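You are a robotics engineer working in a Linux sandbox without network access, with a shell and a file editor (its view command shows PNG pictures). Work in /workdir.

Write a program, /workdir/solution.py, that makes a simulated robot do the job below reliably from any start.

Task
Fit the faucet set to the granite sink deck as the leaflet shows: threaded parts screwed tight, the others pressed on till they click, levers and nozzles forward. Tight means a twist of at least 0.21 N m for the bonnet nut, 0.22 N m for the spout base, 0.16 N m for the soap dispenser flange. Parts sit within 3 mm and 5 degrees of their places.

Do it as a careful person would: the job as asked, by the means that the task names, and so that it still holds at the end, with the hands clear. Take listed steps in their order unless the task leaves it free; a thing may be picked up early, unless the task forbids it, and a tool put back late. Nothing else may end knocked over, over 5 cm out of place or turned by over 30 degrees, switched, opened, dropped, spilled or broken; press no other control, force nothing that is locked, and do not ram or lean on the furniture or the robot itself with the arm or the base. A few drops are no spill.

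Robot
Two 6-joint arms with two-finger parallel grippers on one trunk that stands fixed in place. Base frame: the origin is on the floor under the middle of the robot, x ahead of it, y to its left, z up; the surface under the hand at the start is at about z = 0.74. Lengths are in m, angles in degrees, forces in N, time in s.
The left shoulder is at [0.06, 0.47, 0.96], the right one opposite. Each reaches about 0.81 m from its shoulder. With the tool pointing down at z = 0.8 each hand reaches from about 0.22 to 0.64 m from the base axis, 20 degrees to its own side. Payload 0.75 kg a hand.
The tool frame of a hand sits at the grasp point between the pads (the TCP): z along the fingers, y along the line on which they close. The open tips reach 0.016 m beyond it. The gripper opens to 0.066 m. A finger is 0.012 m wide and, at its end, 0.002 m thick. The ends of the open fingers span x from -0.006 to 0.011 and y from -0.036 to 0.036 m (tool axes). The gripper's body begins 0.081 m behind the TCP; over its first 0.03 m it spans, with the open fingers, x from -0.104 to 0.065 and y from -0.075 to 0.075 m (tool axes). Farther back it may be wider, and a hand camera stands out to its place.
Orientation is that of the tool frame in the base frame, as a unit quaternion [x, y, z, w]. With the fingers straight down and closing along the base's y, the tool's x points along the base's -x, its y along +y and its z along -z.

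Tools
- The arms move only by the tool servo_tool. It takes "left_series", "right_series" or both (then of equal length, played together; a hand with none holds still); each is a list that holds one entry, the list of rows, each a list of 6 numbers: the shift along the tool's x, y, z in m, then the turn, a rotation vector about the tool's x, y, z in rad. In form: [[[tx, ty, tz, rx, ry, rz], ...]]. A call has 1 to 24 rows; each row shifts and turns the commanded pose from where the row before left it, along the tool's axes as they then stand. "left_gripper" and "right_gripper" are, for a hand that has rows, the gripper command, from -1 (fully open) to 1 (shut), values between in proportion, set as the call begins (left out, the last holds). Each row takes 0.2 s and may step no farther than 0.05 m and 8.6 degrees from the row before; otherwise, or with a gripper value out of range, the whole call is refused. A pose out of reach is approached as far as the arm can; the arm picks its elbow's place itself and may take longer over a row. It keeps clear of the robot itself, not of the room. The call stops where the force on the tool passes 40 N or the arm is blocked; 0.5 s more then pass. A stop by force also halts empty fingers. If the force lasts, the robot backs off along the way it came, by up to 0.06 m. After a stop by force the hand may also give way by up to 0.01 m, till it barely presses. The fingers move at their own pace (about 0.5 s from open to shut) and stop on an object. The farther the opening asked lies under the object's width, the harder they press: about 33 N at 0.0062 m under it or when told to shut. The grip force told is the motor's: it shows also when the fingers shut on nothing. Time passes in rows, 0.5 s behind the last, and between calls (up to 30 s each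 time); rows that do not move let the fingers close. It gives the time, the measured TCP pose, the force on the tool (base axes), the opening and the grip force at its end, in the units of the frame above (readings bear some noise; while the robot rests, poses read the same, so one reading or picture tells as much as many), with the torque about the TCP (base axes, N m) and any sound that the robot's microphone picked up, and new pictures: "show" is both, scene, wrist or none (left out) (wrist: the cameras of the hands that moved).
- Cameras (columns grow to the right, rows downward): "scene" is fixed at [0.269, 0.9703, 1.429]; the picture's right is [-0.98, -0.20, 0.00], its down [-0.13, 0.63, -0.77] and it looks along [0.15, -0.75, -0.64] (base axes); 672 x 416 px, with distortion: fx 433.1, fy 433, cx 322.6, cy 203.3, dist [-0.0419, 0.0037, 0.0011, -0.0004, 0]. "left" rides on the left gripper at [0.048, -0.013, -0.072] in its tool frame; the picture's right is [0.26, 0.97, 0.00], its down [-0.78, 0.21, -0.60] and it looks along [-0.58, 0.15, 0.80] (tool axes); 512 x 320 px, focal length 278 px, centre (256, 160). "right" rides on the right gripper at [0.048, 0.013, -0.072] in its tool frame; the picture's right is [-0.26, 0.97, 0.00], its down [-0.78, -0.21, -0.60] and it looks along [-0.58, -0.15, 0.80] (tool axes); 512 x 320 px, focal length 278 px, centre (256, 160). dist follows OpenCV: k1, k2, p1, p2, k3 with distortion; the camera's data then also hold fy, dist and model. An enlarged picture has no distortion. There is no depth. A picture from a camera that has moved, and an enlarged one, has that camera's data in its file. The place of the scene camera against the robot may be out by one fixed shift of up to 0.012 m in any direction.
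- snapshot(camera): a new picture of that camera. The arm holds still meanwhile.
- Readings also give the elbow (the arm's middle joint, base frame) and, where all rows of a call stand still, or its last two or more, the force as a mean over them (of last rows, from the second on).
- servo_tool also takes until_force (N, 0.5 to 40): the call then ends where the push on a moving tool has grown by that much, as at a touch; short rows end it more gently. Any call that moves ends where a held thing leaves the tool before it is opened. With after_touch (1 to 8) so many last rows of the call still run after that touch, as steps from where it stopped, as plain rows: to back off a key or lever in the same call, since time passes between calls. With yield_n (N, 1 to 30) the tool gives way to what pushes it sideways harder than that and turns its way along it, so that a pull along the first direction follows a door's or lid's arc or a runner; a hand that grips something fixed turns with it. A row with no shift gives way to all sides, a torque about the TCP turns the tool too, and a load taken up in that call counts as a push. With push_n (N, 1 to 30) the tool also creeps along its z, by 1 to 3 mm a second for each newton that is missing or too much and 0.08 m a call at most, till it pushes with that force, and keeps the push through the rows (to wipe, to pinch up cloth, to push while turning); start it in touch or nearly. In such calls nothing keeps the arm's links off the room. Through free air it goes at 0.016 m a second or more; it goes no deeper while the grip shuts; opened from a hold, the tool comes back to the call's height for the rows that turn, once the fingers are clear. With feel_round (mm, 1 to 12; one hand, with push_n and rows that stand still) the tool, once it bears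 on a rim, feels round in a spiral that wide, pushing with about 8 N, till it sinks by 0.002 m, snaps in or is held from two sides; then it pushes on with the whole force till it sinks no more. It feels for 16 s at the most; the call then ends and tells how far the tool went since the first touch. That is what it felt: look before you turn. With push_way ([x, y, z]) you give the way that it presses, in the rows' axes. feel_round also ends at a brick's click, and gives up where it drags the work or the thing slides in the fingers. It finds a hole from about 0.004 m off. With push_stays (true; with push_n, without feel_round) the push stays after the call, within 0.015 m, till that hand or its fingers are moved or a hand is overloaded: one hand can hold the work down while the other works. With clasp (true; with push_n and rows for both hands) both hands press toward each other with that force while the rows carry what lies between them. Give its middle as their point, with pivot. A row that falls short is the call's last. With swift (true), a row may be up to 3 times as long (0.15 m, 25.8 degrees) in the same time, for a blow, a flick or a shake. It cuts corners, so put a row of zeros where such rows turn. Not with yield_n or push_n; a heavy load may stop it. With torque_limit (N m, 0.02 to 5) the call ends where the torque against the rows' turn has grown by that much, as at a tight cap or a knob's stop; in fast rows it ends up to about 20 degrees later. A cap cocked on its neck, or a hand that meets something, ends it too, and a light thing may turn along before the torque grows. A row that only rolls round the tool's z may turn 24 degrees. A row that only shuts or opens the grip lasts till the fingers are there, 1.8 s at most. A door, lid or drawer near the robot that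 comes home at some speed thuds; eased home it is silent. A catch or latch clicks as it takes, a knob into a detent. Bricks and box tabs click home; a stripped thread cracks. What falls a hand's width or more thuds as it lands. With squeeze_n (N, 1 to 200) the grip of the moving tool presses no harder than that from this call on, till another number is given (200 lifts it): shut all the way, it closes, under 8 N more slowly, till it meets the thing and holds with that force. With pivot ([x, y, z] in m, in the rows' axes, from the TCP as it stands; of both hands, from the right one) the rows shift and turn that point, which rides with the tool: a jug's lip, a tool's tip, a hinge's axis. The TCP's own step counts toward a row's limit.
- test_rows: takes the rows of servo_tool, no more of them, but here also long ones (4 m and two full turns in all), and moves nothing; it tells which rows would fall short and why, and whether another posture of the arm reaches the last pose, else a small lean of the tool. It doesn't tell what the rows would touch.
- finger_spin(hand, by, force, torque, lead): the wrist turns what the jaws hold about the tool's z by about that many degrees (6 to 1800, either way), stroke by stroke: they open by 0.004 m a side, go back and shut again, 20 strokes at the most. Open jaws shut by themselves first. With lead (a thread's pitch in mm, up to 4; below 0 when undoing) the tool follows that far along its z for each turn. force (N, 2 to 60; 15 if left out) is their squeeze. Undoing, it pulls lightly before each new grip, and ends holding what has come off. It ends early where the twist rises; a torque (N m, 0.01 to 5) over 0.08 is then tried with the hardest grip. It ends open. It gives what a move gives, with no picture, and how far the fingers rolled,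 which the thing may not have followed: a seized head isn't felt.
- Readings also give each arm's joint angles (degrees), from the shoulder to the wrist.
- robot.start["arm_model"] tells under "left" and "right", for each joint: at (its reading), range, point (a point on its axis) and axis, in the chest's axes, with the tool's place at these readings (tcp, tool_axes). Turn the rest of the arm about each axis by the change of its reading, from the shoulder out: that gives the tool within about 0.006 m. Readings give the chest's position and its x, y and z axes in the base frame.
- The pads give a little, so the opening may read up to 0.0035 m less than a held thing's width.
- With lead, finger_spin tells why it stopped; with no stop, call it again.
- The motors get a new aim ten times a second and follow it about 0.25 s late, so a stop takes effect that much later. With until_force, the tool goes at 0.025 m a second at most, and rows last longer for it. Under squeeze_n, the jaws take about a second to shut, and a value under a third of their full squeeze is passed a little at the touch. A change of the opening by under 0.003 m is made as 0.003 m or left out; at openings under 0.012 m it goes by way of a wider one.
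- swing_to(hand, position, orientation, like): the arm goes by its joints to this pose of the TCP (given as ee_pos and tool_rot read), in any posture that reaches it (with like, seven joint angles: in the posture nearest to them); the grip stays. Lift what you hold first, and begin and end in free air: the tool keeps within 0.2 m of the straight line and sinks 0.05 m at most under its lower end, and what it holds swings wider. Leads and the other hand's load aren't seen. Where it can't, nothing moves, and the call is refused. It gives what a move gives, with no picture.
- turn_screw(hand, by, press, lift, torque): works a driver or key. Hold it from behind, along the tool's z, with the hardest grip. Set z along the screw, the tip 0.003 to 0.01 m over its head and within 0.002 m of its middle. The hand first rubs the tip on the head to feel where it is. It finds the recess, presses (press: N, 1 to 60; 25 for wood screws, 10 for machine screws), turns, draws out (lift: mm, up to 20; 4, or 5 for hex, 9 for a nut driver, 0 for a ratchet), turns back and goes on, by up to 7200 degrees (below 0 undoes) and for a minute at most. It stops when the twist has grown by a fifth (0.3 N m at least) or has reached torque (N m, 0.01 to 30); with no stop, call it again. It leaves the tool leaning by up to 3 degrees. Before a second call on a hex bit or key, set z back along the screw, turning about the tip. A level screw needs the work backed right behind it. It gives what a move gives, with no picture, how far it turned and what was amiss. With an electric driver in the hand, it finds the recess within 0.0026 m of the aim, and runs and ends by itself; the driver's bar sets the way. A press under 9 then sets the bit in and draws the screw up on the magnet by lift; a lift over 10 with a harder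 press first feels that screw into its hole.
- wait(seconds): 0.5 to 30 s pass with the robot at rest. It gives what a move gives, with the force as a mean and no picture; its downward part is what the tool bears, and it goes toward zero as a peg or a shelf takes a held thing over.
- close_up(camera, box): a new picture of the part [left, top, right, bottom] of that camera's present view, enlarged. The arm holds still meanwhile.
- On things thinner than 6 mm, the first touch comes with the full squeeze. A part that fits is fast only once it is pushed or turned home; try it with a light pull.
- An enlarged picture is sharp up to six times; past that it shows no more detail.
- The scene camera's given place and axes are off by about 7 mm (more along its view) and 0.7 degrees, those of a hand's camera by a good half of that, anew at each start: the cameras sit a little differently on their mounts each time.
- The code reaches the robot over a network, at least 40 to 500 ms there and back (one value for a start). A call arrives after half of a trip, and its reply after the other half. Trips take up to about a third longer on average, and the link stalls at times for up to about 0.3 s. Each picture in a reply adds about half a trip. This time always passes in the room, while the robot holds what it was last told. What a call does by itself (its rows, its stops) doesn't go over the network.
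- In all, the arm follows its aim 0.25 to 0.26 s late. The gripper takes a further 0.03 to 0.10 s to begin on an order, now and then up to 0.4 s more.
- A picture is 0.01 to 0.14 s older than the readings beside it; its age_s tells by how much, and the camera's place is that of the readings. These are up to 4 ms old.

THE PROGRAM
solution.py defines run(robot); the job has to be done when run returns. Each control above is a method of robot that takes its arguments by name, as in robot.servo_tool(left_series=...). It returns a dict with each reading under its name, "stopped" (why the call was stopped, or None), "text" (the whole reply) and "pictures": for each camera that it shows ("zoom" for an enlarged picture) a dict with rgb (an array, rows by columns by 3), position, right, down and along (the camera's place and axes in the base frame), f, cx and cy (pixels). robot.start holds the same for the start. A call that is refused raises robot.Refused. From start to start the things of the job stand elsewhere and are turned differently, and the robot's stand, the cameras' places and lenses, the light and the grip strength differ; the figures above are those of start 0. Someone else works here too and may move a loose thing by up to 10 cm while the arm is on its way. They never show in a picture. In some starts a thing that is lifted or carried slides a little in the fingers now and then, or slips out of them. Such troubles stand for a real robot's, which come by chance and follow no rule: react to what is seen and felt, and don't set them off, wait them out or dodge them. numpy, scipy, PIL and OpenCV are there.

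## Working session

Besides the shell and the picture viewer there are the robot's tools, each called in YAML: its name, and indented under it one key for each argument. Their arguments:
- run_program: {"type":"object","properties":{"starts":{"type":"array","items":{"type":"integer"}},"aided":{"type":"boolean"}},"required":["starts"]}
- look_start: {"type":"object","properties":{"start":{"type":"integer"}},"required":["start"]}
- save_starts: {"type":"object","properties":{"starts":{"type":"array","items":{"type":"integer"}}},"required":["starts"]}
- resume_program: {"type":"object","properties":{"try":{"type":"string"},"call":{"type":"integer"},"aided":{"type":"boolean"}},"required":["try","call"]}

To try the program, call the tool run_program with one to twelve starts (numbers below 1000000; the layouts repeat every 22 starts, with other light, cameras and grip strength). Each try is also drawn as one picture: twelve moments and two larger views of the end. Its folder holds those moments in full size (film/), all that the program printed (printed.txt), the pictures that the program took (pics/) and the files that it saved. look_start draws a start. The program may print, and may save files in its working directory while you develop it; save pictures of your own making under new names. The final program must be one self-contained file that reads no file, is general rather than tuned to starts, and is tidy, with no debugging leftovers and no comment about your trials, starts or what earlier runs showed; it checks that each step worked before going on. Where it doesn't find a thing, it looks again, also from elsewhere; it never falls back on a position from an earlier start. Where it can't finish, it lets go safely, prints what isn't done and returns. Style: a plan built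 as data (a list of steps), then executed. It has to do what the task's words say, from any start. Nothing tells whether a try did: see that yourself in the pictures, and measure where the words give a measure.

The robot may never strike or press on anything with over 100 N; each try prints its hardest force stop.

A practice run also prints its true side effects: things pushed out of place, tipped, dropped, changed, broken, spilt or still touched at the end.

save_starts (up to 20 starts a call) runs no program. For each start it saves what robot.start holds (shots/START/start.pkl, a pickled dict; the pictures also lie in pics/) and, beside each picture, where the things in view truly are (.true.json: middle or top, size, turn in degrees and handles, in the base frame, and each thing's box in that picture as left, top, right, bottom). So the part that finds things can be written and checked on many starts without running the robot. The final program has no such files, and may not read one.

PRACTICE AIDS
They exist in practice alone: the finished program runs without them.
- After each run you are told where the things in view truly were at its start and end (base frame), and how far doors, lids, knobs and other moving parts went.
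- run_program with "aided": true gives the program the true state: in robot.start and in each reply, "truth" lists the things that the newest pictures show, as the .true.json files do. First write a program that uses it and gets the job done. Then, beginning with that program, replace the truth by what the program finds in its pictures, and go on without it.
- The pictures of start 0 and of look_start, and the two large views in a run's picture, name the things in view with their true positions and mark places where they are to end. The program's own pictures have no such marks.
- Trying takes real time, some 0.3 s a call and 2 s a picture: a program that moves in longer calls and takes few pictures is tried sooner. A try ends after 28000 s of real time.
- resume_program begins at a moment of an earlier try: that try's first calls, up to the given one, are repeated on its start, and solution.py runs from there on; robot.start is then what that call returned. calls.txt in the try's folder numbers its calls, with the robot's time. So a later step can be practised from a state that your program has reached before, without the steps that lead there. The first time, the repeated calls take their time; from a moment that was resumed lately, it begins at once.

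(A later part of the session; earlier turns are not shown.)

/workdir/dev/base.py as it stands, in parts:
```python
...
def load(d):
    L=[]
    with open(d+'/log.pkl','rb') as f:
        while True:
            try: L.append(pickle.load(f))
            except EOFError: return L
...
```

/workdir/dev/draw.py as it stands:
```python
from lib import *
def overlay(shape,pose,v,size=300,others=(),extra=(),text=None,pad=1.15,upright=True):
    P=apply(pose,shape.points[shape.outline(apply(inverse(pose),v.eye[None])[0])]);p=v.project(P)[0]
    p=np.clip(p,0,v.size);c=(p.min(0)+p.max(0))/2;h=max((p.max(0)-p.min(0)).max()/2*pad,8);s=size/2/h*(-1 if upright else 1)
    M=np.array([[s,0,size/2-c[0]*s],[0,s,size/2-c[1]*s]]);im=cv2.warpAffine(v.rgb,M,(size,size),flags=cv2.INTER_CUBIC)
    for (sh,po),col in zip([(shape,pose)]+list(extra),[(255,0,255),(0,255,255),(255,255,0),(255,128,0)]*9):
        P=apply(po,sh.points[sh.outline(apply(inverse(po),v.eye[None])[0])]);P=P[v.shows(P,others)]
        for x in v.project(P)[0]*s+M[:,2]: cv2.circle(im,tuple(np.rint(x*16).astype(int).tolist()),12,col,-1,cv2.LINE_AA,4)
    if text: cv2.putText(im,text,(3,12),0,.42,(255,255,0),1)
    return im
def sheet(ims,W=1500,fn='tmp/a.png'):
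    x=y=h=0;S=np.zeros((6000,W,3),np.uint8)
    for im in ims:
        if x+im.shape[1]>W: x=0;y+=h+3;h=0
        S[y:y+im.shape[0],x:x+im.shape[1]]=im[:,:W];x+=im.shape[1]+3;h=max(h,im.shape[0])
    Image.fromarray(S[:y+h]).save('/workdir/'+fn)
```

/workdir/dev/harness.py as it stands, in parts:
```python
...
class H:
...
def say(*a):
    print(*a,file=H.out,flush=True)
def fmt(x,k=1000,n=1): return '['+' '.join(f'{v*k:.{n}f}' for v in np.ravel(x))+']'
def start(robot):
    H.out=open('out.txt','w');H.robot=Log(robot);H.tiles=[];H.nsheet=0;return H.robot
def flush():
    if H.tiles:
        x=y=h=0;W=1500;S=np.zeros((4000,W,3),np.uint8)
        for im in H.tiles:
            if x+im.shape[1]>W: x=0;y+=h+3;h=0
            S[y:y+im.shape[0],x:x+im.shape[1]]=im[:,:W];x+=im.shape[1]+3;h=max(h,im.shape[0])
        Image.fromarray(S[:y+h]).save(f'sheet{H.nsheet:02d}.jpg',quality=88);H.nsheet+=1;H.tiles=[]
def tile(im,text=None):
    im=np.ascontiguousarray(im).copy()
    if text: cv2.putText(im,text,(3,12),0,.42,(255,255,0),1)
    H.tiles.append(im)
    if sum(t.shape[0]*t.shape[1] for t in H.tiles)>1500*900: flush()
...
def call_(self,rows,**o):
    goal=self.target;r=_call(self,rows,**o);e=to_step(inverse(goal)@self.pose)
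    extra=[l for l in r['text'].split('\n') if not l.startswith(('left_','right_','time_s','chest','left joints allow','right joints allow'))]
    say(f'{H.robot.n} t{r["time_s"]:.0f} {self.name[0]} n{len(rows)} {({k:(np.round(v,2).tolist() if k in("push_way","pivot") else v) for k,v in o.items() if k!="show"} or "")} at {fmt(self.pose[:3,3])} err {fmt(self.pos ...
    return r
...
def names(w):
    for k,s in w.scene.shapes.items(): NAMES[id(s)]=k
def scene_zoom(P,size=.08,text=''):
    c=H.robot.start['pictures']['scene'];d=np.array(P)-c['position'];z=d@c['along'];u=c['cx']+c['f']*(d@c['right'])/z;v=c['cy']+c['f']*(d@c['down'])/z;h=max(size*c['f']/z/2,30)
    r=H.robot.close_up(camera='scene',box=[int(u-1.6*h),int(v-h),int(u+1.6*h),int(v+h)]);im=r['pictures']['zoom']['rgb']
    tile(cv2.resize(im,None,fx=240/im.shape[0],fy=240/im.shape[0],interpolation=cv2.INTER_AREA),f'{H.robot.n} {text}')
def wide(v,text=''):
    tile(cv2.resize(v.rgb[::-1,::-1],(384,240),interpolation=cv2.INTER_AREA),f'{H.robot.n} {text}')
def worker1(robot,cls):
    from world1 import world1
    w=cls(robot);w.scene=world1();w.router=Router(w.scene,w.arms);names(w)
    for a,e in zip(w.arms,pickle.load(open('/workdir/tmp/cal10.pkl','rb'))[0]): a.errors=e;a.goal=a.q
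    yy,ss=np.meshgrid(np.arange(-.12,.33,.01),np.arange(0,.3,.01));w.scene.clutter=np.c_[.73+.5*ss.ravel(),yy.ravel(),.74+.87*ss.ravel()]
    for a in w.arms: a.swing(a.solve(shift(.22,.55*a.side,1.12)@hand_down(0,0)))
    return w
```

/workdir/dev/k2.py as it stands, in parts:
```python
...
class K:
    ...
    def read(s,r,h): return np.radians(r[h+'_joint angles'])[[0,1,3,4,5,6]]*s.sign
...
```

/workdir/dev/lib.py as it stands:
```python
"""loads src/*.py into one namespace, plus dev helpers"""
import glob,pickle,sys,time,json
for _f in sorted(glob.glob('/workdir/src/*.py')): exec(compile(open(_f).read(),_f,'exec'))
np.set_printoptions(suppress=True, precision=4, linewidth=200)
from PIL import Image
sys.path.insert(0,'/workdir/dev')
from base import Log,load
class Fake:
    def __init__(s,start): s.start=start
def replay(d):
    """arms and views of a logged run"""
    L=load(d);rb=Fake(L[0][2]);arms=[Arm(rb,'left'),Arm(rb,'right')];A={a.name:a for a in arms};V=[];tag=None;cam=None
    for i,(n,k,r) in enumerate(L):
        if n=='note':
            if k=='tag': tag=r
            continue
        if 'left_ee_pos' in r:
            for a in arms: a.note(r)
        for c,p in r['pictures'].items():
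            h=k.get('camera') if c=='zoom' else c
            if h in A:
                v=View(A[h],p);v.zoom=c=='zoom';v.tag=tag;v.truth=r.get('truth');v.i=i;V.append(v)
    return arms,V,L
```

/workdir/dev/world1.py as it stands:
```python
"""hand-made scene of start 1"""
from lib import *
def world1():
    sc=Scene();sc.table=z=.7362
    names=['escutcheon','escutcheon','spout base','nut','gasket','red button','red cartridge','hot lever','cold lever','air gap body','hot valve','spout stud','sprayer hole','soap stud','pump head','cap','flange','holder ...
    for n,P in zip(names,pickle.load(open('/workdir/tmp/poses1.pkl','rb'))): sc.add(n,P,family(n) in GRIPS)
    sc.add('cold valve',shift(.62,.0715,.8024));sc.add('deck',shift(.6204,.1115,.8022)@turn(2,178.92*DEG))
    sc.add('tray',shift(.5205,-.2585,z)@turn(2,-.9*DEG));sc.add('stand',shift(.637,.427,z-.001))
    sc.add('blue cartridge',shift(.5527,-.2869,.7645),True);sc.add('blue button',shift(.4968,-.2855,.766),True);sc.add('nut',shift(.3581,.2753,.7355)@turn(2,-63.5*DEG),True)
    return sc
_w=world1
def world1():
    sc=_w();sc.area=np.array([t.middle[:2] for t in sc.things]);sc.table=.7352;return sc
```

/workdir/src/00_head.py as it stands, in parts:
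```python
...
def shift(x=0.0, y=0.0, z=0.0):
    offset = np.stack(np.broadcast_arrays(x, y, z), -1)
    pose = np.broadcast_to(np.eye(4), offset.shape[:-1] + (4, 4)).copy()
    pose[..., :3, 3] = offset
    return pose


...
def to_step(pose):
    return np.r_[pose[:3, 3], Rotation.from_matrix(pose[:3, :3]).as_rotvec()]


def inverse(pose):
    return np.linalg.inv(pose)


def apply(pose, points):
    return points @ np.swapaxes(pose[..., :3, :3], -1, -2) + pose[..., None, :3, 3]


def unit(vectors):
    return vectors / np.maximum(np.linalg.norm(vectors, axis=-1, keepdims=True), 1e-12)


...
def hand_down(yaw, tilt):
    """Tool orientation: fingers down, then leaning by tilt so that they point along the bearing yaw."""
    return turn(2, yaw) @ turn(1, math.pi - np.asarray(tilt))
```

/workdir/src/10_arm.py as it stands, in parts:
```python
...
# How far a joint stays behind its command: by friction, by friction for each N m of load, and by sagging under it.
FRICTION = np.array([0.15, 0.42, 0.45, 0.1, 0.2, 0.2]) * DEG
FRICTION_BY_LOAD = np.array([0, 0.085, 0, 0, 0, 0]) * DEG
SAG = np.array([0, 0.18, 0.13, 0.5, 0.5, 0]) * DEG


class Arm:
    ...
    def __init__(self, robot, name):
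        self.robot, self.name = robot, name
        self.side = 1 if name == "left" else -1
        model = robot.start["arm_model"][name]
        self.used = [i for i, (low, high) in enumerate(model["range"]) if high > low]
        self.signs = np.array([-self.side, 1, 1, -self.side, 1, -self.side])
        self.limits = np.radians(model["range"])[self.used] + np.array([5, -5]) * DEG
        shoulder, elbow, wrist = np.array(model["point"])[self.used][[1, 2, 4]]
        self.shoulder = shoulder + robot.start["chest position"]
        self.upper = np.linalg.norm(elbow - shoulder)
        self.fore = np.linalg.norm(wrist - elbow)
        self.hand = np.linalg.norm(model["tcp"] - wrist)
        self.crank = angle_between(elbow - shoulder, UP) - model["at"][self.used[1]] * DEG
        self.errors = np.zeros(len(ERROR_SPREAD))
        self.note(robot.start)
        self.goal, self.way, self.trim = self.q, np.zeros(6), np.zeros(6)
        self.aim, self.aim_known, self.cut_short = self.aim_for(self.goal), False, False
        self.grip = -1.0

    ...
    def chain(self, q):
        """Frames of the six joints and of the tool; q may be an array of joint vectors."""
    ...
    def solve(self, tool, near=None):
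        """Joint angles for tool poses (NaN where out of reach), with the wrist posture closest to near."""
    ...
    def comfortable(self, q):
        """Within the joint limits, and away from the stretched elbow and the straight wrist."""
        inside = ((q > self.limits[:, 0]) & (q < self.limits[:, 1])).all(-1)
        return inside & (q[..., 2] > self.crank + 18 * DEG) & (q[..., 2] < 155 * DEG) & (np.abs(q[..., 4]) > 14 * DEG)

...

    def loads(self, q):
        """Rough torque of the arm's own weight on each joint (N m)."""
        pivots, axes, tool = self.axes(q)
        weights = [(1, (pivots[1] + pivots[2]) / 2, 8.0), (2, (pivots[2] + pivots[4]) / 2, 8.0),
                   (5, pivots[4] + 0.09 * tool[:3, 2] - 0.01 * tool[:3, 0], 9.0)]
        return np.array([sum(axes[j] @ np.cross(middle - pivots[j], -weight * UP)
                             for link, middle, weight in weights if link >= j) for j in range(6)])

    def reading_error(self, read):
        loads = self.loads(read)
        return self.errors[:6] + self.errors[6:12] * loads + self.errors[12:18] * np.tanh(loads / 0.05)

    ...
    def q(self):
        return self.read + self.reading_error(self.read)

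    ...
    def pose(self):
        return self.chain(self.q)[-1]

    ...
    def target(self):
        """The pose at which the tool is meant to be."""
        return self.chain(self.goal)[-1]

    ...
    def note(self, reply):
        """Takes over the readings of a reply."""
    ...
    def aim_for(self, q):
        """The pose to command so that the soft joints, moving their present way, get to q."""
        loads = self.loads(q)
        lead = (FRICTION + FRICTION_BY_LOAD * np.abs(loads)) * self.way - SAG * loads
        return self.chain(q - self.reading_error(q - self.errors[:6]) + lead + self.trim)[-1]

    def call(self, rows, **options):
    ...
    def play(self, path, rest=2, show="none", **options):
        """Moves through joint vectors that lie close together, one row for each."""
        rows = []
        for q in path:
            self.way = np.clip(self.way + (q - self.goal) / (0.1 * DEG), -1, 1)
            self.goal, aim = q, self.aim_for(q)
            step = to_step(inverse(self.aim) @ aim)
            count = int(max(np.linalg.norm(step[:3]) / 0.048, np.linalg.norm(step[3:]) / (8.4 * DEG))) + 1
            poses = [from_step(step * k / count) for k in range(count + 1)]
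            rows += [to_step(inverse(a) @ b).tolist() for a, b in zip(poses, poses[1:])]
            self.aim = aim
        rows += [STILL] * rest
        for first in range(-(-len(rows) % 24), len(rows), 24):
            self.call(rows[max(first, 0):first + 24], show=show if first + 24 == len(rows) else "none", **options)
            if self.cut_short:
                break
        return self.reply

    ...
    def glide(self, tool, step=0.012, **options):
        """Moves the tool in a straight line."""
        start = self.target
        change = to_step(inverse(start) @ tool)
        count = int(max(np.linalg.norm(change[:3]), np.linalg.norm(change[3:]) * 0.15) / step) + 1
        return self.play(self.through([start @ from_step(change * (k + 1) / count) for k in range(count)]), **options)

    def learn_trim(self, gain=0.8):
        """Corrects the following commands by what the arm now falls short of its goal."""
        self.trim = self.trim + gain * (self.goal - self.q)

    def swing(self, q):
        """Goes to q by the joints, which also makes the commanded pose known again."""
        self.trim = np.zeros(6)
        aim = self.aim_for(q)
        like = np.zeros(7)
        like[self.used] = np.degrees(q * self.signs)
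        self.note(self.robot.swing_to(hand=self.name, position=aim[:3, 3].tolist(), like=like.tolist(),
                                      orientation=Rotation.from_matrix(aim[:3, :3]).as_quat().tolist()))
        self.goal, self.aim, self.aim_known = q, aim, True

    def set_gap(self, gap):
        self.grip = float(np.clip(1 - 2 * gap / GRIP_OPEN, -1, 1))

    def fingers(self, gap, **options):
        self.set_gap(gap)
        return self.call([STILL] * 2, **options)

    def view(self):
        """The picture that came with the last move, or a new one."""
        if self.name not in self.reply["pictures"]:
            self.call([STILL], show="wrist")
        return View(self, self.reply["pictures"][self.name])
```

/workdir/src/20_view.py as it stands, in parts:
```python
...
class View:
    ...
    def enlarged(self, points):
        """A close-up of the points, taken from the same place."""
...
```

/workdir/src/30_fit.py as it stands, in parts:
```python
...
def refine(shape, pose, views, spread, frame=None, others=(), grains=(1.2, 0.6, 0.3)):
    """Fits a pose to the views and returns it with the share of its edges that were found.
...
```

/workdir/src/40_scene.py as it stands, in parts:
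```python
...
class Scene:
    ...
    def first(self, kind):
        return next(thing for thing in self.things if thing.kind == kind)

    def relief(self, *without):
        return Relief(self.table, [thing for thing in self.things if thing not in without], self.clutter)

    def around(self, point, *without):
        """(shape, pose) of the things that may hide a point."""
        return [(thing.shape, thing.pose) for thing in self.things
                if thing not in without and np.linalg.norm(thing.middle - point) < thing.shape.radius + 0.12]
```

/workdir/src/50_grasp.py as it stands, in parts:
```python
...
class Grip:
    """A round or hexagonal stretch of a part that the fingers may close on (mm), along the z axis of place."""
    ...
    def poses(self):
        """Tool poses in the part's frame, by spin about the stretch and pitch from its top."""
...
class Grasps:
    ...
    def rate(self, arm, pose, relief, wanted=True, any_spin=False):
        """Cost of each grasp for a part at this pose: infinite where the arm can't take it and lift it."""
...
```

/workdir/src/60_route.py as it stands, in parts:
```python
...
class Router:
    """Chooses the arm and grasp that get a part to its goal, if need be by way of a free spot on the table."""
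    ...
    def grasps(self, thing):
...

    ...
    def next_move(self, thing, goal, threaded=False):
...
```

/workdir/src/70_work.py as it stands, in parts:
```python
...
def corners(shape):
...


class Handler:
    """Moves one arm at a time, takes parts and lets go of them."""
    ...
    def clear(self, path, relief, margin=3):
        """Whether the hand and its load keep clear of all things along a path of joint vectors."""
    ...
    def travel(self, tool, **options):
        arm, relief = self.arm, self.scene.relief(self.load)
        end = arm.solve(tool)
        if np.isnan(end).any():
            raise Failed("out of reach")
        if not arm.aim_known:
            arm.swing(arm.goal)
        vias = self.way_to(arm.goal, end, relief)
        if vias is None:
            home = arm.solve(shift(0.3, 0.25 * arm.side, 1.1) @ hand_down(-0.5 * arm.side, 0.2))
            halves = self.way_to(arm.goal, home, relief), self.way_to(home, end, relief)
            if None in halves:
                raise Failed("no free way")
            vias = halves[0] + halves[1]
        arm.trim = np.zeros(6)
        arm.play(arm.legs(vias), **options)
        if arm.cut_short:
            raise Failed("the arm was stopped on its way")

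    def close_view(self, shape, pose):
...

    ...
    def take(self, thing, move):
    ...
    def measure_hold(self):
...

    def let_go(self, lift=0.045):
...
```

```bash
cd /workdir; python3 - <<'EOF'
s=open('src/10_arm.py').read()
s=s.replace("""FRICTION = np.array([0.15, 0.42, 0.45, 0.1, 0.2, 0.2]) * DEG""","""FRICTION = np.array([0.13, 0.45, 0.35, 0.1, 0.15, 0.2]) * DEG""")
s=s.replace("""SAG = np.array([0, 0.18, 0.13, 0.5, 0.5, 0]) * DEG
""","""SAG = np.array([0, 0.18, 0.09, 0.5, 0.5, 0]) * DEG
STIFFNESS = np.array([155, 250, 330, 50, 100, 20])
""")
s=s.replace("self.goal, self.way, self.trim = self.q, np.zeros(6), np.zeros(6)","self.goal, self.way, self.trim, self.push = self.q, np.zeros(6), np.zeros(3), 0.0")
s=s.replace('''        return self.chain(q - self.reading_error(q - self.errors[:6]) + lead + self.trim)[-1]
''','''        lead += self.levers(q) * self.push / STIFFNESS
        return shift(*self.trim) @ self.chain(q - self.reading_error(q - self.errors[:6]) + lead)[-1]
''')
s=s.replace('''    def loads(self, q):''','''    def levers(self, q):
        """How far the tool sinks for a unit turn of each joint."""
        pivots, axes, tool = self.axes(q)
        return -np.cross(axes, tool[:3, 3] - pivots)[:, 2]

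    def loads(self, q):''')
s=s.replace('''            self.way = np.clip(self.way + (q - self.goal) / (0.1 * DEG), -1, 1)
''','''            self.way = np.clip(self.way + (q - self.goal) / (0.2 * DEG), -1, 1)
            if self.chain(q)[-1][2, 3] < self.target[2, 3] and abs(q[1] - self.goal[1]) < 1 * DEG:
                self.way[1] = 1
''')
s=s.replace('''        self.trim = self.trim + gain * (self.goal - self.q)''','''        self.trim = self.trim + gain * (self.target - self.pose)[:3, 3]''')
s=s.replace("self.trim = np.zeros(6)","self.trim, self.push = np.zeros(3), 0.0")
open('src/10_arm.py','w').write(s)
s=open('src/70_work.py').read()
s=s.replace("arm.trim = np.zeros(6)","arm.trim = np.zeros(3)")
s+='''
    def sink(self, seat, height, step, **options):
        """Commands the tool down to a height above the seat. What the tool stays behind becomes a straight push."""
        arm = self.arm
        now = arm.pose[2, 3] - seat[2, 3]
        arm.trim[:2] += 0.6 * (arm.target - arm.pose)[:2, 3]
        level = max(height, now - step)
        arm.push = (level - height) / (arm.levers(arm.goal) ** 2 / STIFFNESS).sum()
        arm.glide(shift(z=level) @ seat, step=0.003, **options)
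        return arm.pose[2, 3] - seat[2, 3]
'''
open('src/70_work.py','w').write(s)
s=open('dev/harness.py').read()
s=s.replace("""gap {self.gap*1e3:.1f}'""","""gap {self.gap*1e3:.1f}'+(f' push {self.push:.0f}' if self.push else '')""")
open('dev/harness.py','w').write(s)
EOF
cat > solution.py <<'EOF'
import sys; sys.path.insert(0,'/workdir/dev')
from harness import *
def run(robot):
    robot=start(robot);w=worker1(robot,Handler);sc=w.scene;D=sc.first('deck').pose
    try:
        for kind,st,y,z,top in(('red cartridge','hot valve',-120,1,22),('blue cartridge','cold valve',40,1,22)):
            th=sc.first(kind);S=sc.first(st);goal=shift(*S.pose[:3,3])@shift(z=z*MM)
            while True:
                m=w.router.next_move(th,goal);say('MOVE',kind,m.arm.name,m.final,round(m.cost,1),fmt(m.pose[:3,3]),'tilt',fmt((m.pose@m.grasp)[:3,2],1,2))
                w.take(th,m);a=w.arm;say('hold',fmt(to_step(m.grasp@w.hold)[:3]),fmt(to_step(m.grasp@w.hold)[3:],1/DEG))
                if m.final: break
                w.travel(shift(z=.02)@m.pose@inverse(w.hold));a.learn_trim();a.glide(shift(z=.001)@m.pose@inverse(w.hold),step=.005);w.let_go();th.pose=m.pose
            w.travel(shift(z=(top+32)*MM)@m.pose@inverse(w.hold),rest=0);a.glide(shift(z=(top+18)*MM)@m.pose@inverse(w.hold),step=.005,show='wrist');v=a.view();wide(v)
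            w.measure_hold()
            oth=sc.around(S.middle,S,th)+[(th.shape,a.pose@w.hold)]
            p,s=refine(S.shape,S.pose,[v.enlarged(apply(S.pose,corners(S.shape)))],(1.5,1.5,1.5,.1,.1,.1),others=oth)
            goal=shift(*(p[:3,3]-S.pose[:3,3]))@m.pose;seat=goal@inverse(w.hold)
            a.learn_trim();a.glide(shift(z=(top+9)*MM)@seat,step=.003)
            h=(top+9)*MM
            for k in range(26):
                h-=4*MM;now=w.sink(seat,h,5*MM,show='wrist' if k%4==3 else 'none');say(f'   h {h*1e3:.1f} now {now*1e3:.1f}')
                if k%4==3: keep=w.hold;w.measure_hold();say('part at',fmt((a.pose@w.hold)[:3,3]-goal[:3,3]));w.hold=keep
                if a.push>27 or a.cut_short or a.force[2]>33: break
            a.push=0;a.glide(shift(z=now)@seat)
            w.let_go();scene_zoom(S.middle);th.loose=False
            p,s=refine(th.shape,th.pose,[w.close_view(th.shape,th.pose)],(1,1,3,1,1,.1),others=sc.around(th.middle,th))
    finally: flush()
EOF
```

```text
(no output)
```

run_program:
  starts: [1]
  aided: true

```text
start 1: the program ran to its end; ended at 242 s after 127 calls; force stops 0; side effects: none; picture: runs/014_start1/film.png
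truly, at the start (base frame, m): granite sink deck middle [0.626, 0.106, 0.791], turned -91.0 degrees; red faucet cartridge middle [0.556, -0.235, 0.796], turned -91.0 degrees; handle escutcheon middle [0.396, 0.408, 0.758], turned 118.0 degrees; blue faucet cartridge middle [0.555, -0.291, 0.796], turned -91.0 degrees; handle escutcheon middle [0.435, -0.36, 0.758], turned -175.0 degrees; spout gasket middle [0.439, -0.26, 0.787], turned -91.0 degrees; soap pump middle [0.735, -0.301, 0.748], turned -171.0 degrees; side sprayer middle [0.478, 0.211, 0.754], turned -79.0 degrees; bonnet nut middle [0.366, 0.273, 0.748], turned -64.0 degrees; hot lever handle middle [0.489, 0.269, 0.756], turned -88.0 degrees; red index button middle [0.5, -0.233, 0.779], turned -91.0 degrees; bonnet nut middle [0.501, 0.094, 0.748], turned 143.0 degrees; cold lever handle middle [0.4, -0.049, 0.756], turned -63.0 degrees; blue index button middle [0.499, -0.289, 0.779], turned -91.0 degrees; spout base middle [0.455, -0.155, 0.76], turned 161.0 degrees; gooseneck spout middle [0.676, 0.423, 0.848], turned -90.0 degrees
truly, at the end (base frame, m): granite sink deck middle [0.626, 0.106, 0.791], turned -91.0 degrees; handle escutcheon middle [0.396, 0.408, 0.758], turned 118.0 degrees; blue faucet cartridge middle [0.624, 0.066, 0.837], turned -37.0 degrees; handle escutcheon middle [0.435, -0.36, 0.758], turned -175.0 degrees; spout gasket middle [0.439, -0.26, 0.787], turned -92.0 degrees; soap pump middle [0.735, -0.301, 0.748], turned -171.0 degrees; side sprayer middle [0.478, 0.211, 0.754], turned -79.0 degrees; bonnet nut middle [0.366, 0.273, 0.748], turned -64.0 degrees; hot lever handle middle [0.489, 0.269, 0.756], turned -88.0 degrees; red index button middle [0.5, -0.234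, 0.779], turned -92.0 degrees; bonnet nut middle [0.501, 0.094, 0.748], turned 143.0 degrees; cold lever handle middle [0.4, -0.049, 0.756], turned -63.0 degrees; blue index button middle [0.499, -0.29, 0.779], turned -92.0 degrees; spout base middle [0.455, -0.155, 0.76], turned 161.0 degrees; gooseneck spout middle [0.676, 0.423, 0.848], turned -90.0 degrees; soap dispenser flange middle [0.37, -0.157, 0.752], turned -172.0 degrees
```

```bash
cd /workdir; awk '/^MOVE/{n++} n==2||n==4' runs/014_start1/out.txt | grep -v "^   h" | cut -c1-190; ls runs/014_start1
```

```text
MOVE red cartridge left True 0.6 [623.3 231.5 803.0] tilt [0.32 -0.12 -0.94]
14 t36 r n5  at [546.3 -94.3 912.1] err [326.3 455.7 -207.9] [6.0 -17.6 44.1] F[11 8 -0] T[0.21 -0.12 -0.01] gap 30.6 
15 t42 r n24  at [221.2 -550.1 1118.8] err [1.2 -0.1 -1.2] [-0.0 0.1 0.0] F[4 -1 3] T[-0.16 -0.15 -0.04] gap 30.6 
16 t44 l n3  at [292.6 544.9 1117.6] err [-203.9 538.0 280.8] [9.3 16.3 43.9] F[-4 -2 -5] T[-0.01 0.20 -0.02] gap 29.9 
17 t50 l n24  at [497.0 7.1 838.4] err [0.4 0.3 1.6] [-0.1 0.0 0.2] F[-10 10 0] T[0.13 0.15 -0.03] gap 29.9 
   fit red cartridge score 0.65 moved [-3.4 0.2 2.0] turned [-0.3 0.4 0.2] -> [500.4 -2.0 737.2]
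19 t52 l n6  at [500.8 -1.4 794.0] err [-0.1 0.6 1.0] [-0.2 0.1 0.0] F[-10 10 2] T[0.10 0.05 0.01] gap 29.9 
20 t54 l n5  at [500.0 -1.4 777.6] err [-0.9 0.6 -3.4] [0.3 0.3 -0.0] F[-10 10 2] T[0.13 0.14 -0.03] gap 29.9 
21 t56 l n2  at [500.5 -2.1 777.8] err [-0.4 -0.1 -3.1] [0.2 0.3 -0.0] F[-12 12 1] T[-0.06 -0.15 -0.02] gap 21.1 
22 t59 l n8  at [501.2 -3.7 827.6] err [0.2 -1.7 1.6] [-0.4 -0.4 0.3] F[6 -5 -4] T[-0.15 -0.08 0.01] gap 21.1 
   fit red cartridge score 0.59 moved [0.8 0.0 -0.5] turned [-0.0 0.1 -0.0] -> [13.8 0.0 37.8]
hold [0.3 -0.2 3.6] [-0.1 -0.3 0.0]
24 t63 l n12  at [625.6 231.8 897.2] err [2.1 0.3 -0.0] [0.1 -0.2 -0.1] F[4 -0 2] T[0.00 0.14 -0.02] gap 21.1 
25 t65 l n5  at [624.8 232.0 883.0] err [1.3 0.6 -0.2] [0.1 -0.2 -0.1] F[3 -1 3] T[0.07 0.17 0.00] gap 21.1 
   fit red cartridge score 0.46 moved [0.5 0.0 1.1] turned [0.1 0.1 -0.0] -> [14.3 0.0 38.8]
   fit hot valve score 0.53 moved [-1.6 0.6 -0.0] turned [-0.0 -0.0 0.0] -> [621.7 232.1 802.0]
28 t68 l n5  at [621.0 233.5 869.2] err [-1.0 1.6 -6.1] [0.2 0.4 -0.2] F[5 -2 2] T[0.02 0.15 -0.02] gap 21.1 
29 t70 l n4  at [621.5 233.2 869.0] err [-0.5 1.2 -2.3] [0.1 0.2 -0.2] F[0 0 2] T[0.04 0.19 -0.02] gap 21.1 
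30 t72 l n4  at [621.9 232.9 866.4] err [-0.1 0.9 -1.0] [0.3 0.1 0.3] F[-2 1 2] T[0.05 0.19 0.01] gap 21.1 
31 t74 l n4  at [622.3 232.3 863.3] err [0.3 0.3 -0.1] [0.3 0.0 0.3] F[-2 2 4] T[0.07 0.22 -0.02] gap 21.1 
32 t75 l n4  at [624.1 231.2 862.6] err [2.1 -0.8 3.3] [0.2 -0.5 0.2] F[4 -1 6] T[0.09 0.21 -0.01] gap 21.1 
   fit red cartridge score 0.41 moved [-0.9 0.1 0.4] turned [0.3 8.4 -0.2] -> [17.1 -0.1 37.6]
part at [-0.4 0.3 18.4]
34 t78 l n3  at [623.6 231.2 858.1] err [1.7 -0.8 0.5] [0.1 -0.8 0.2] F[9 -3 9] T[0.12 0.24 0.00] gap 21.1 push 1 
35 t80 l n4  at [623.7 231.2 856.5] err [1.7 -0.7 3.4] [-0.0 -0.9 0.1] F[9 -3 10] T[0.14 0.17 0.01] gap 21.1 push 1 
36 t81 l n3  at [622.6 231.6 853.1] err [0.6 -0.4 1.6] [0.0 -0.9 0.1] F[10 -5 9] T[0.14 0.18 -0.02] gap 21.1 push 2 
37 t83 l n4  at [622.3 231.6 851.1] err [0.3 -0.3 3.1] [-0.1 -1.0 0.1] F[8 -4 10] T[0.13 0.12 0.00] gap 21.1 push 2 
   fit red cartridge score 0.25 moved [-0.5 -0.1 -0.9] turned [-0.7 1.3 0.1] -> [14.3 0.2 37.7]
part at [0.7 -0.0 7.8]
39 t85 l n3  at [622.1 231.6 850.7] err [0.1 -0.3 4.6] [-0.1 -1.0 0.1] F[5 -2 9] T[0.06 -0.04 -0.02] gap 21.1 push 4 
40 t87 l n3  at [621.5 231.5 849.7] err [-0.4 -0.4 4.0] [-0.2 -0.8 0.1] F[4 -1 10] T[0.03 -0.24 -0.02] gap 21.1 push 5 
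41 t88 l n3  at [621.2 232.2 848.5] err [-0.8 0.2 3.8] [-0.1 -0.7 0.1] F[7 -3 12] T[0.02 0.17 -0.01] gap 21.4 push 7 
42 t90 l n3  at [621.0 232.2 847.6] err [-1.0 0.2 4.0] [-0.1 -0.7 0.1] F[-1 0 12] T[-0.04 -0.10 -0.02] gap 21.4 push 8 
   fit red cartridge score 0.36 moved [0.9 -0.4 0.6] turned [2.1 16.0 -1.5] -> [22.0 -1.6 35.8]
part at [-8.8 1.4 3.4]
44 t92 l n3  at [621.1 232.1 844.4] err [-0.9 0.1 1.9] [-0.1 -0.7 0.1] F[7 -3 13] T[0.11 0.11 -0.03] gap 21.4 push 10 
45 t94 l n4  at [621.1 232.3 843.3] err [-0.9 0.3 3.8] [-0.1 -0.6 0.1] F[-3 1 14] T[0.02 -0.15 -0.04] gap 21.4 push 11 
46 t96 l n3  at [621.2 232.3 843.1] err [-0.8 0.3 4.9] [-0.1 -0.6 0.1] F[-2 1 16] T[0.12 0.13 0.00] gap 21.4 push 12 
47 t97 l n3  at [621.3 232.3 842.9] err [-0.7 0.3 4.8] [-0.1 -0.6 0.1] F[-2 1 18] T[0.10 0.09 -0.03] gap 21.4 push 14 
   fit red cartridge score 0.41 moved [0.1 -0.1 -0.1] turned [1.6 10.9 -0.9] -> [19.2 -1.0 36.5]
part at [-5.7 1.1 -0.9]
49 t100 l n3  at [621.3 232.2 842.8] err [-0.7 0.3 4.8] [-0.0 -0.5 0.1] F[-8 3 19] T[-0.13 -0.18 -0.03] gap 21.4 push 16 
50 t101 l n3  at [621.4 231.9 842.4] err [-0.6 -0.1 4.7] [0.1 -0.3 0.1] F[-10 4 21] T[-0.07 -0.13 0.00] gap 21.4 push 18 
51 t103 l n3  at [621.4 231.8 842.3] err [-0.5 -0.2 4.9] [0.1 -0.3 0.1] F[-5 3 24] T[0.08 0.08 -0.02] gap 21.4 push 20 
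52 t104 l n3  at [621.5 231.8 842.0] err [-0.5 -0.2 4.7] [0.1 -0.3 0.1] F[-3 1 26] T[0.19 0.16 -0.07] gap 21.4 push 22 
   fit red cartridge score 0.39 moved [0.2 0.3 -0.4] turned [1.9 11.2 -1.1] -> [19.4 -0.7 36.0]
part at [-5.9 1.1 -1.5]
54 t107 l n3  at [621.6 231.9 841.5] err [-0.4 -0.1 4.5] [-0.1 -0.2 0.1] F[-8 3 27] T[0.13 0.01 -0.03] gap 21.4 push 24 
55 t108 l n3  at [621.6 231.9 841.4] err [-0.4 -0.1 4.9] [-0.0 -0.2 0.1] F[-8 3 29] T[-0.09 -0.10 -0.02] gap 21.4 push 26 
56 t110 l n3  at [621.5 231.8 841.4] err [-0.4 -0.2 5.0] [0.0 -0.1 0.1] F[-10 4 29] T[-0.13 -0.14 -0.02] gap 21.4 push 28 
57 t112 l n4  at [620.8 232.6 843.3] err [-1.1 0.7 1.9] [0.1 0.1 0.2] F[-1 -1 -7] T[-0.21 -0.31 0.02] gap 21.4 
58 t114 l n2  at [622.6 232.7 845.2] err [0.6 0.8 3.7] [-0.1 -0.3 0.1] F[5 -2 -4] T[-0.13 -0.19 0.03] gap 30.3 
59 t116 l n8  at [623.2 233.6 886.3] err [1.2 1.6 -0.2] [0.1 -0.0 0.4] F[-1 1 -4] T[-0.03 -0.17 -0.02] gap 30.3 
61 t118 l n1  at [623.4 233.3 887.6] err [1.5 1.4 1.2] [0.1 -0.1 0.4] F[-2 1 -5] T[-0.06 -0.14 0.00] gap 30.3 
   fit red cartridge score 0.42 moved [0.2 -0.3 2.3] turned [-0.4 0.4 -0.0] -> [620.5 232.4 804.3]
MOVE blue cartridge left True 1.3 [620.0 71.5 803.4] tilt [0.41 -0.49 -0.77]
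75 t153 r n3  at [478.6 -50.0 871.5] err [258.6 500.0 -248.5] [11.8 -17.5 66.2] F[9 8 -2] T[0.15 -0.12 -0.06] gap 30.3 
76 t159 r n24  at [220.7 -548.9 1121.0] err [0.7 1.1 1.0] [0.0 -0.1 0.0] F[4 -1 3] T[-0.09 -0.19 0.02] gap 30.3 
77 t161 l n6  at [339.8 543.5 1096.3] err [-96.3 558.9 266.0] [11.1 36.8 17.4] F[-6 -1 -4] T[-0.07 0.15 -0.01] gap 30.3 
78 t167 l n24  at [434.0 -14.8 831.0] err [-2.1 0.6 0.7] [-0.1 -0.1 -0.2] F[-4 7 2] T[0.15 0.03 0.09] gap 30.3 
   fit blue cartridge score 0.55 moved [-3.9 -0.1 2.3] turned [-0.3 0.1 0.2] -> [458.1 -20.2 737.5]
80 t170 l n6  at [452.9 -18.8 790.6] err [-1.5 0.6 -2.2] [0.2 0.1 0.0] F[-6 9 3] T[0.14 0.07 0.14] gap 30.3 
81 t172 l n5  at [455.3 -19.2 780.3] err [0.9 0.2 -0.4] [0.3 0.1 0.0] F[-6 9 3] T[0.12 0.04 0.09] gap 30.3 
82 t174 l n2  at [455.8 -19.9 780.4] err [1.4 -0.5 -0.4] [0.2 0.1 0.0] F[-5 8 3] T[0.07 0.02 0.06] gap 11.6 
83 t176 l n8  at [457.0 -18.5 826.9] err [2.5 0.9 1.1] [0.3 -0.0 0.2] F[4 -6 -4] T[0.06 0.08 0.08] gap 11.6 
   fit blue cartridge score 0.55 moved [-0.3 -0.4 -1.0] turned [0.2 0.5 -0.1] -> [25.0 -0.5 33.6]
hold [-0.3 1.4 1.4] [0.4 0.4 -0.0]
85 t180 l n11  at [620.2 73.8 900.2] err [1.8 0.1 1.0] [0.2 -0.3 0.2] F[3 -3 3] T[0.09 0.19 -0.07] gap 11.6 
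86 t182 l n5  at [618.9 73.5 885.7] err [0.5 -0.1 0.4] [0.1 -0.2 0.0] F[3 -2 2] T[0.13 0.11 -0.07] gap 11.6 
   fit blue cartridge score 0.54 moved [0.9 0.5 0.8] turned [-0.2 0.1 0.2] -> [26.0 0.2 34.4]
   fit cold valve score 0.33 moved [-1.6 0.0 -1.4] turned [-0.0 -0.0 0.0] -> [618.4 71.5 801.0]
89 t186 l n6  at [617.4 74.6 875.5] err [0.9 1.3 -0.5] [0.2 -0.3 0.0] F[3 -2 3] T[0.09 0.17 -0.06] gap 11.6 
90 t188 l n4  at [616.7 74.7 871.0] err [0.2 1.4 -1.0] [0.2 -0.2 0.0] F[3 -1 3] T[0.12 0.19 -0.08] gap 11.6 
91 t189 l n4  at [617.2 74.4 867.2] err [0.7 1.2 -0.8] [0.2 -0.3 0.0] F[3 -1 3] T[0.14 0.16 -0.11] gap 11.6 
92 t191 l n4  at [617.5 73.8 865.9] err [1.0 0.5 1.9] [-0.0 -0.5 0.0] F[3 -1 8] T[0.24 0.21 -0.13] gap 11.6 
93 t193 l n4  at [617.8 73.3 865.5] err [1.3 0.1 4.6] [-0.3 -0.8 0.2] F[1 0 8] T[0.01 -0.01 -0.01] gap 11.6 push 0 
   fit blue cartridge score 0.43 moved [-0.3 -0.3 -0.0] turned [0.1 3.9 -0.2] -> [27.2 -0.2 33.1]
part at [0.5 1.0 20.7]
95 t195 l n3  at [617.5 73.1 862.1] err [1.0 -0.1 1.6] [-0.5 -1.0 0.4] F[11 -6 9] T[0.07 0.08 -0.06] gap 11.6 push 2 
96 t197 l n4  at [617.3 73.2 861.8] err [0.9 -0.1 4.7] [-0.6 -1.1 0.3] F[10 -5 10] T[0.15 0.13 -0.07] gap 11.6 push 2 
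97 t199 l n3  at [617.2 73.2 861.8] err [0.7 -0.1 5.0] [-0.6 -1.2 0.2] F[8 -4 10] T[0.09 0.06 -0.02] gap 11.6 push 3 
98 t200 l n3  at [617.1 73.3 861.7] err [0.7 0.0 4.9] [-0.5 -1.2 0.3] F[5 -3 11] T[-0.18 -0.24 0.09] gap 11.6 push 5 
   fit blue cartridge score 0.46 moved [-0.5 -0.1 -0.2] turned [-0.4 -1.8 0.3] -> [24.8 0.2 34.8]
part at [2.4 -1.2 17.3]
100 t203 l n3  at [617.0 73.2 861.6] err [0.6 -0.1 4.9] [-0.4 -1.3 0.2] F[9 -5 12] T[-0.08 -0.12 -0.02] gap 11.6 push 7 
101 t204 l n3  at [616.7 73.4 861.3] err [0.2 0.1 4.7] [-0.4 -1.2 0.1] F[10 -5 14] T[-0.05 -0.20 -0.01] gap 11.6 push 8 
102 t206 l n3  at [615.8 74.2 860.8] err [-0.6 1.0 4.4] [-0.1 -1.1 0.1] F[3 -1 15] T[-0.25 -0.42 0.05] gap 11.6 push 10 
103 t207 l n3  at [615.8 73.9 860.7] err [-0.6 0.7 4.9] [-0.1 -1.1 0.1] F[8 -3 17] T[0.14 0.01 -0.10] gap 11.6 push 11 
   fit blue cartridge score 0.41 moved [-0.7 -0.3 -0.7] turned [-0.8 -6.8 0.5] -> [22.7 0.4 35.7]
part at [2.5 -1.9 16.9]
105 t210 l n3  at [615.8 74.1 860.7] err [-0.7 0.8 5.0] [0.1 -1.0 0.0] F[-5 4 16] T[-0.15 -0.34 0.04] gap 11.6 push 13 
106 t211 l n3  at [615.8 73.9 860.6] err [-0.7 0.7 4.9] [0.1 -1.0 0.0] F[2 1 19] T[0.05 -0.06 -0.05] gap 11.6 push 14 
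107 t213 l n3  at [615.8 74.0 860.4] err [-0.6 0.7 4.8] [-0.0 -0.9 0.1] F[-3 3 19] T[0.01 -0.26 0.08] gap 11.6 push 16 
108 t214 l n3  at [615.6 74.0 860.1] err [-0.9 0.8 4.7] [0.1 -0.8 0.1] F[-1 2 20] T[0.03 0.01 -0.08] gap 11.6 push 17 
   fit blue cartridge score 0.38 moved [-0.8 -0.2 -0.6] turned [-0.9 -9.4 0.5] -> [21.4 0.4 36.5]
part at [3.0 -2.7 16.5]
110 t217 l n3  at [615.2 74.0 858.0] err [-1.3 0.8 2.9] [0.2 -0.5 0.3] F[-7 6 20] T[-0.01 -0.09 -0.03] gap 11.6 push 19 
111 t218 l n3  at [615.4 73.7 854.5] err [-1.1 0.4 1.5] [0.2 -0.4 -0.0] F[-8 6 21] T[-0.02 -0.35 0.05] gap 11.6 push 19 
112 t220 l n4  at [615.9 73.4 850.0] err [-0.6 0.1 0.5] [0.3 -0.1 0.0] F[-8 6 21] T[0.00 -0.11 -0.01] gap 11.6 push 20 
113 t222 l n4  at [616.0 73.3 846.1] err [-0.5 0.0 1.0] [0.4 -0.1 0.0] F[-3 4 22] T[0.08 0.11 -0.09] gap 11.6 push 19 
   fit blue cartridge score 0.24 moved [1.1 -0.5 -0.9] turned [0.2 9.0 -0.3] -> [30.2 -0.6 30.5]
part at [-4.7 4.3 1.3]
115 t224 l n4  at [616.0 73.1 845.9] err [-0.5 -0.2 4.8] [0.3 -0.2 0.0] F[-8 7 25] T[0.19 0.23 -0.13] gap 11.6 push 19 
116 t226 l n3  at [616.4 72.9 845.6] err [-0.1 -0.3 4.7] [0.4 -0.2 0.2] F[-8 7 27] T[0.01 0.18 -0.14] gap 11.6 push 21 
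117 t227 l n3  at [616.5 73.0 845.6] err [-0.0 -0.2 5.0] [0.3 -0.2 0.1] F[-10 7 26] T[0.00 -0.07 0.10] gap 11.6 push 22 
118 t229 l n3  at [616.7 73.0 845.5] err [0.2 -0.3 4.9] [0.4 -0.1 0.3] F[-11 8 27] T[-0.14 -0.11 -0.03] gap 11.6 push 24 
   fit blue cartridge score 0.23 moved [0.9 -0.5 -1.5] turned [0.7 9.5 -0.8] -> [30.2 -0.8 29.6]
part at [-4.6 4.2 1.4]
120 t231 l n3  at [616.8 72.8 845.3] err [0.4 -0.5 4.8] [0.4 -0.2 0.2] F[-0 2 31] T[0.14 0.24 -0.09] gap 11.6 push 26 
121 t233 l n3  at [616.9 72.7 845.1] err [0.4 -0.6 4.8] [0.1 -0.2 0.0] F[2 0 32] T[0.10 0.29 -0.15] gap 11.6 push 27 
122 t235 l n5  at [616.4 73.7 846.7] err [-0.1 0.5 1.6] [0.2 -0.1 0.2] F[2 0 -4] T[-0.16 -0.10 0.03] gap 11.6 
123 t236 l n2  at [615.6 71.5 848.3] err [-0.9 -1.7 3.2] [-0.0 -0.2 0.2] F[2 -1 -3] T[0.03 0.10 -0.05] gap 30.3 
124 t239 l n8  at [616.3 70.4 889.2] err [-0.2 -2.9 -1.0] [-0.0 -0.1 0.2] F[-1 0 -4] T[-0.11 -0.14 0.03] gap 30.3 
126 t241 l n1  at [616.8 69.9 890.6] err [0.3 -3.4 0.5] [-0.1 -0.3 0.2] F[1 -0 -4] T[-0.06 -0.10 0.05] gap 30.3 
   fit blue cartridge score 0.39 moved [0.1 -0.5 1.2] turned [-0.6 0.2 -0.0] -> [618.4 71.3 804.8]
calls.txt
film
film.png
log.pkl
out.txt
pics
printed.txt
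sheet00.jpg
sheet01.jpg
solution.py
```

View /workdir/runs/014_start1/sheet00.jpg

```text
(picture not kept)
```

```bash
cd /workdir; python3 - <<'EOF'
import sys; sys.path.insert(0,'/workdir/dev')
from lib import *
L=load('runs/014_start1');i=0;keys=set()
for n,k,r in L[1:]:
    if n=='note': continue
    i+=1;keys|=set(r)
    if 'click' in r['text'] or 'sound' in r['text']: print(i,r['text'][-200:])
    if i in(33,38,43,48,53,61,94,99,109,114,119,126):
        for t in r.get('truth',[]):
            if 'cartridge' in t['name']: print(i,t['name'][:4],t['centre'],t['tilt'],t['yaw'],t['foot_top_z'])
print(keys)
EOF
```

```text
33 red  [0.631, 0.225, 0.855] 5 -76.0 [0.826, 0.885]
33 blue [0.555, -0.291, 0.796] 0 -91.0 [0.768, 0.824]
38 red  [0.629, 0.225, 0.844] 3 -76.0 [0.815, 0.873]
38 blue [0.555, -0.291, 0.796] 0 -91.0 [0.768, 0.824]
43 red  [0.628, 0.226, 0.841] 1 -76.0 [0.812, 0.869]
43 blue [0.555, -0.291, 0.796] 0 -91.0 [0.768, 0.824]
48 red  [0.628, 0.226, 0.837] 0 -76.0 [0.808, 0.865]
48 blue [0.555, -0.291, 0.796] 0 -91.0 [0.768, 0.824]
53 red  [0.628, 0.226, 0.837] 0 -76.0 [0.808, 0.865]
53 blue [0.555, -0.291, 0.796] 0 -91.0 [0.768, 0.824]
61 red  [0.628, 0.226, 0.837] 0 -76.0 [0.809, 0.865]
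61 blue [0.555, -0.291, 0.796] 0 -91.0 [0.768, 0.824]
94 red  [0.628, 0.226, 0.837] 0 -76.0 [0.809, 0.865]
94 blue [0.626, 0.066, 0.856] 2 -39.0 [0.827, 0.884]
99 red  [0.628, 0.226, 0.837] 0 -76.0 [0.809, 0.865]
99 blue [0.625, 0.066, 0.852] 2 -39.0 [0.823, 0.881]
109 red  [0.628, 0.226, 0.837] 0 -76.0 [0.809, 0.865]
109 blue [0.623, 0.066, 0.851] 3 -38.0 [0.822, 0.88]
114 red  [0.628, 0.226, 0.837] 0 -76.0 [0.809, 0.865]
114 blue [0.624, 0.066, 0.837] 2 -38.0 [0.808, 0.866]
119 red  [0.628, 0.226, 0.837] 0 -76.0 [0.809, 0.865]
119 blue [0.624, 0.066, 0.837] 1 -37.0 [0.808, 0.865]
126 red  [0.628, 0.226, 0.837] 0 -76.0 [0.809, 0.865]
126 blue [0.624, 0.066, 0.837] 0 -37.0 [0.808, 0.865]
{'right_tool_rot', 'right_torque', 'right_ee_pos', '1.47 times; it has an f, cx and cy of its own', "right joints allow a turn about the tool's z of", '1.45 times; it has an f, cx and cy of its own', '2.56 times; it has an f, cx and cy of its own', 'left_finger_gap', '1.40 times; it has an f, cx and cy of its own', 'left_ee_pos', 'chest position', 'time_s', 'right_joint angles', 'text', 'pictures', 'right_grip_force', '2.19 times; it has an f, cx and cy of its own', '1.43 times; it has an f, cx and cy of its own', 'right_mean force', 'left_mean force', 'right_wrist_force', 'truth', 'left_torque', '3.44 times; it has an f, cx and cy of its own', 'left_tool_rot', 'chest axes', 'left_wrist_force', '2.47 times; it has an f, cx and cy of its own', 'left_joint angles', '1.46 times; it has an f, cx and cy of its own', '2.34 times; it has an f, cx and cy of its own', 'stopped', "left joints allow a turn about the tool's z of", 'left_elbow', '1.39 times; it has an f, cx and cy of its own', 'right_elbow', '6.91 times; it has an f, cx and cy of its own', '2.86 times; it has an f, cx and cy of its own',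 'left_grip_force', 'right_finger_gap', '2.23 times; it has an f, cx and cy of its own', '3.12 times; it has an f, cx and cy of its own', '6.88 times; it has an f, cx and cy of its own'}
```

```bash
cd /workdir; ls runs/014_start1/film; python3 -c "
from PIL import Image
im=Image.open('runs/014_start1/film.png');print(im.size)
w,h=im.size;im.crop((0,int(h*.58),w,h)).save('tmp/a.png')"
```

```text
00_0s.png
01_21s.png
02_34s.png
03_56s.png
04_74s.png
05_91s.png
06_101s.png
07_126s.png
08_153s.png
09_186s.png
10_208s.png
11_242s.png
(1280, 1000)
```

View /workdir/tmp/a.png

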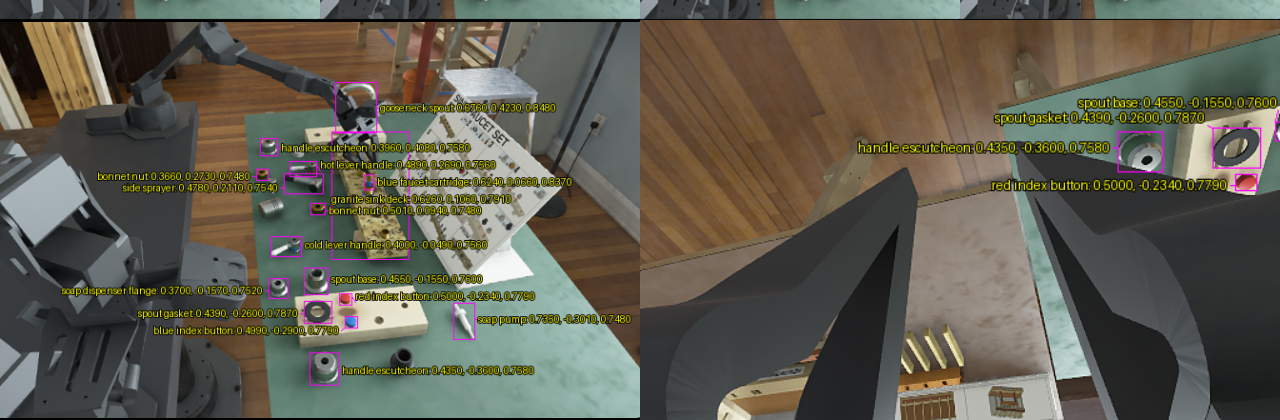

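```bash
cd /workdir; cat >> dev/harness.py <<'EOF'
def resumed(robot,number):
    """fills in what robot.start lacks after a resume"""
    first=pickle.load(open(f'/workdir/shots/{number}/start.pkl','rb'))
    robot.start={**first,**robot.start,'pictures':{**first['pictures'],**robot.start.get('pictures',{})}}
def snap(w,tag):
    th=w.scene.things
    S=dict(call=H.base+H.robot.n,things=[(t.kind,t.pose,t.loose) for t in th],arm=w.arm and w.arm.name,load=w.load and th.index(w.load),hold=w.hold,grip=w.grip and w.grip.__dict__,
           scene={k:v for k,v in w.scene.__dict__.items() if k not in('shapes','hand','things')},arms=[{k:getattr(a,k) for k in('errors','goal','way','trim','push','aim','aim_known','grip')} for a in w.arms])
    pickle.dump(S,open(f'snap_{tag}.pkl','wb'));say('SNAP',tag,S['call'])
H.base=0
def restore(robot,cls,fn):
    S=pickle.load(open('/workdir/runs/'+fn,'rb'));w=cls(robot);names(w);w.scene.__dict__.update(S['scene']);H.base=S['call']
    for k,p,l in S['things']: w.scene.add(k,p,l)
    for a,d in zip(w.arms,S['arms']):
        a.__dict__.update(d)
        if a.name==S['arm']: w.arm=a
    if S['load'] is not None: w.load=w.scene.things[S['load']];w.hold=S['hold'];w.grip=Grip(**S['grip'])
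    return w
def side_look(w,P,size=.04,dist=.16,tilts=(62,55,48),text='',yaws=(0,-15,15,-30,30,-45,45,-60,60),px=400):
    a=w.arm;P=np.array(P);rel=w.scene.relief(w.load)
    for tilt in tilts:
      for yaw in yaws:
        for dd in(dist,dist*1.3,dist*1.7):
          R=hand_down(yaw*DEG,tilt*DEG);d=R[:3,:3]@unit(np.array([-.25,.1*a.side,.95]))
          T=shift(*(P-d*dd-R[:3,:3]@[.048,-.013*a.side,-.072]))@R;q=a.solve(T)
          if a.comfortable(q) and w.clear(q[None],rel):
            try: w.travel(T,show='wrist')
            except Failed: continue
            v=a.view().enlarged(P+size/2*np.vstack([np.eye(3),-np.eye(3)]));H.robot.note('tag',('side',text,P))
            tile(cv2.resize(v.rgb[::-1,::-1],None,fx=px/v.rgb.shape[0],fy=px/v.rgb.shape[0]),f'{H.robot.n} {text}');return v
    say('no side look',text)
EOF
cat > solution.py <<'EOF'
import sys; sys.path.insert(0,'/workdir/dev')
from harness import *
from world1 import world1
def run(robot):
    robot=start(robot);say(list(robot.start));resumed(robot,1);w=Handler(robot);w.scene=sc=world1();w.router=Router(sc,w.arms);names(w)
    for a,e in zip(w.arms,pickle.load(open('/workdir/tmp/cal10.pkl','rb'))[0]): a.errors=e;a.goal=a.q
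    w.arm=a=w.arms[0];a.set_gap(.03)
    red,blue=sc.first('red cartridge'),sc.first('blue cartridge');red.pose=shift(.6212,.2324,.8043);blue.pose=shift(.6184,.0713,.8045)
    try:
        for th in(blue,red): side_look(w,th.pose[:3,3]+[0,0,.02],tilts=(48,40,30),text=th.kind)
        for th in(red,):
            G=w.router.grasps(th);c=G.rate(a,th.pose,sc.relief(th,sc.first('hot valve')));g,s,p=np.unravel_index(c.argmin(),c.shape);grasp=G.poses[g,s,p];tool=th.pose@grasp
            w.travel(shift(z=.04)@tool);a.glide(shift(z=.015)@tool,step=.004);a.learn_trim();a.glide(tool,step=.004);a.fingers(0)
            for F in(-2,-4,-6,-9,-12,-16,-20,-25):
                a.push=F;a.play([a.goal],show='wrist');say([t['foot_top_z'] for t in a.reply['truth'] if t['name'].startswith('red fau')])
                if a.pose[2,3]>tool[2,3]+.004: break
    finally: flush()
EOF
```

```text
(no output)
```

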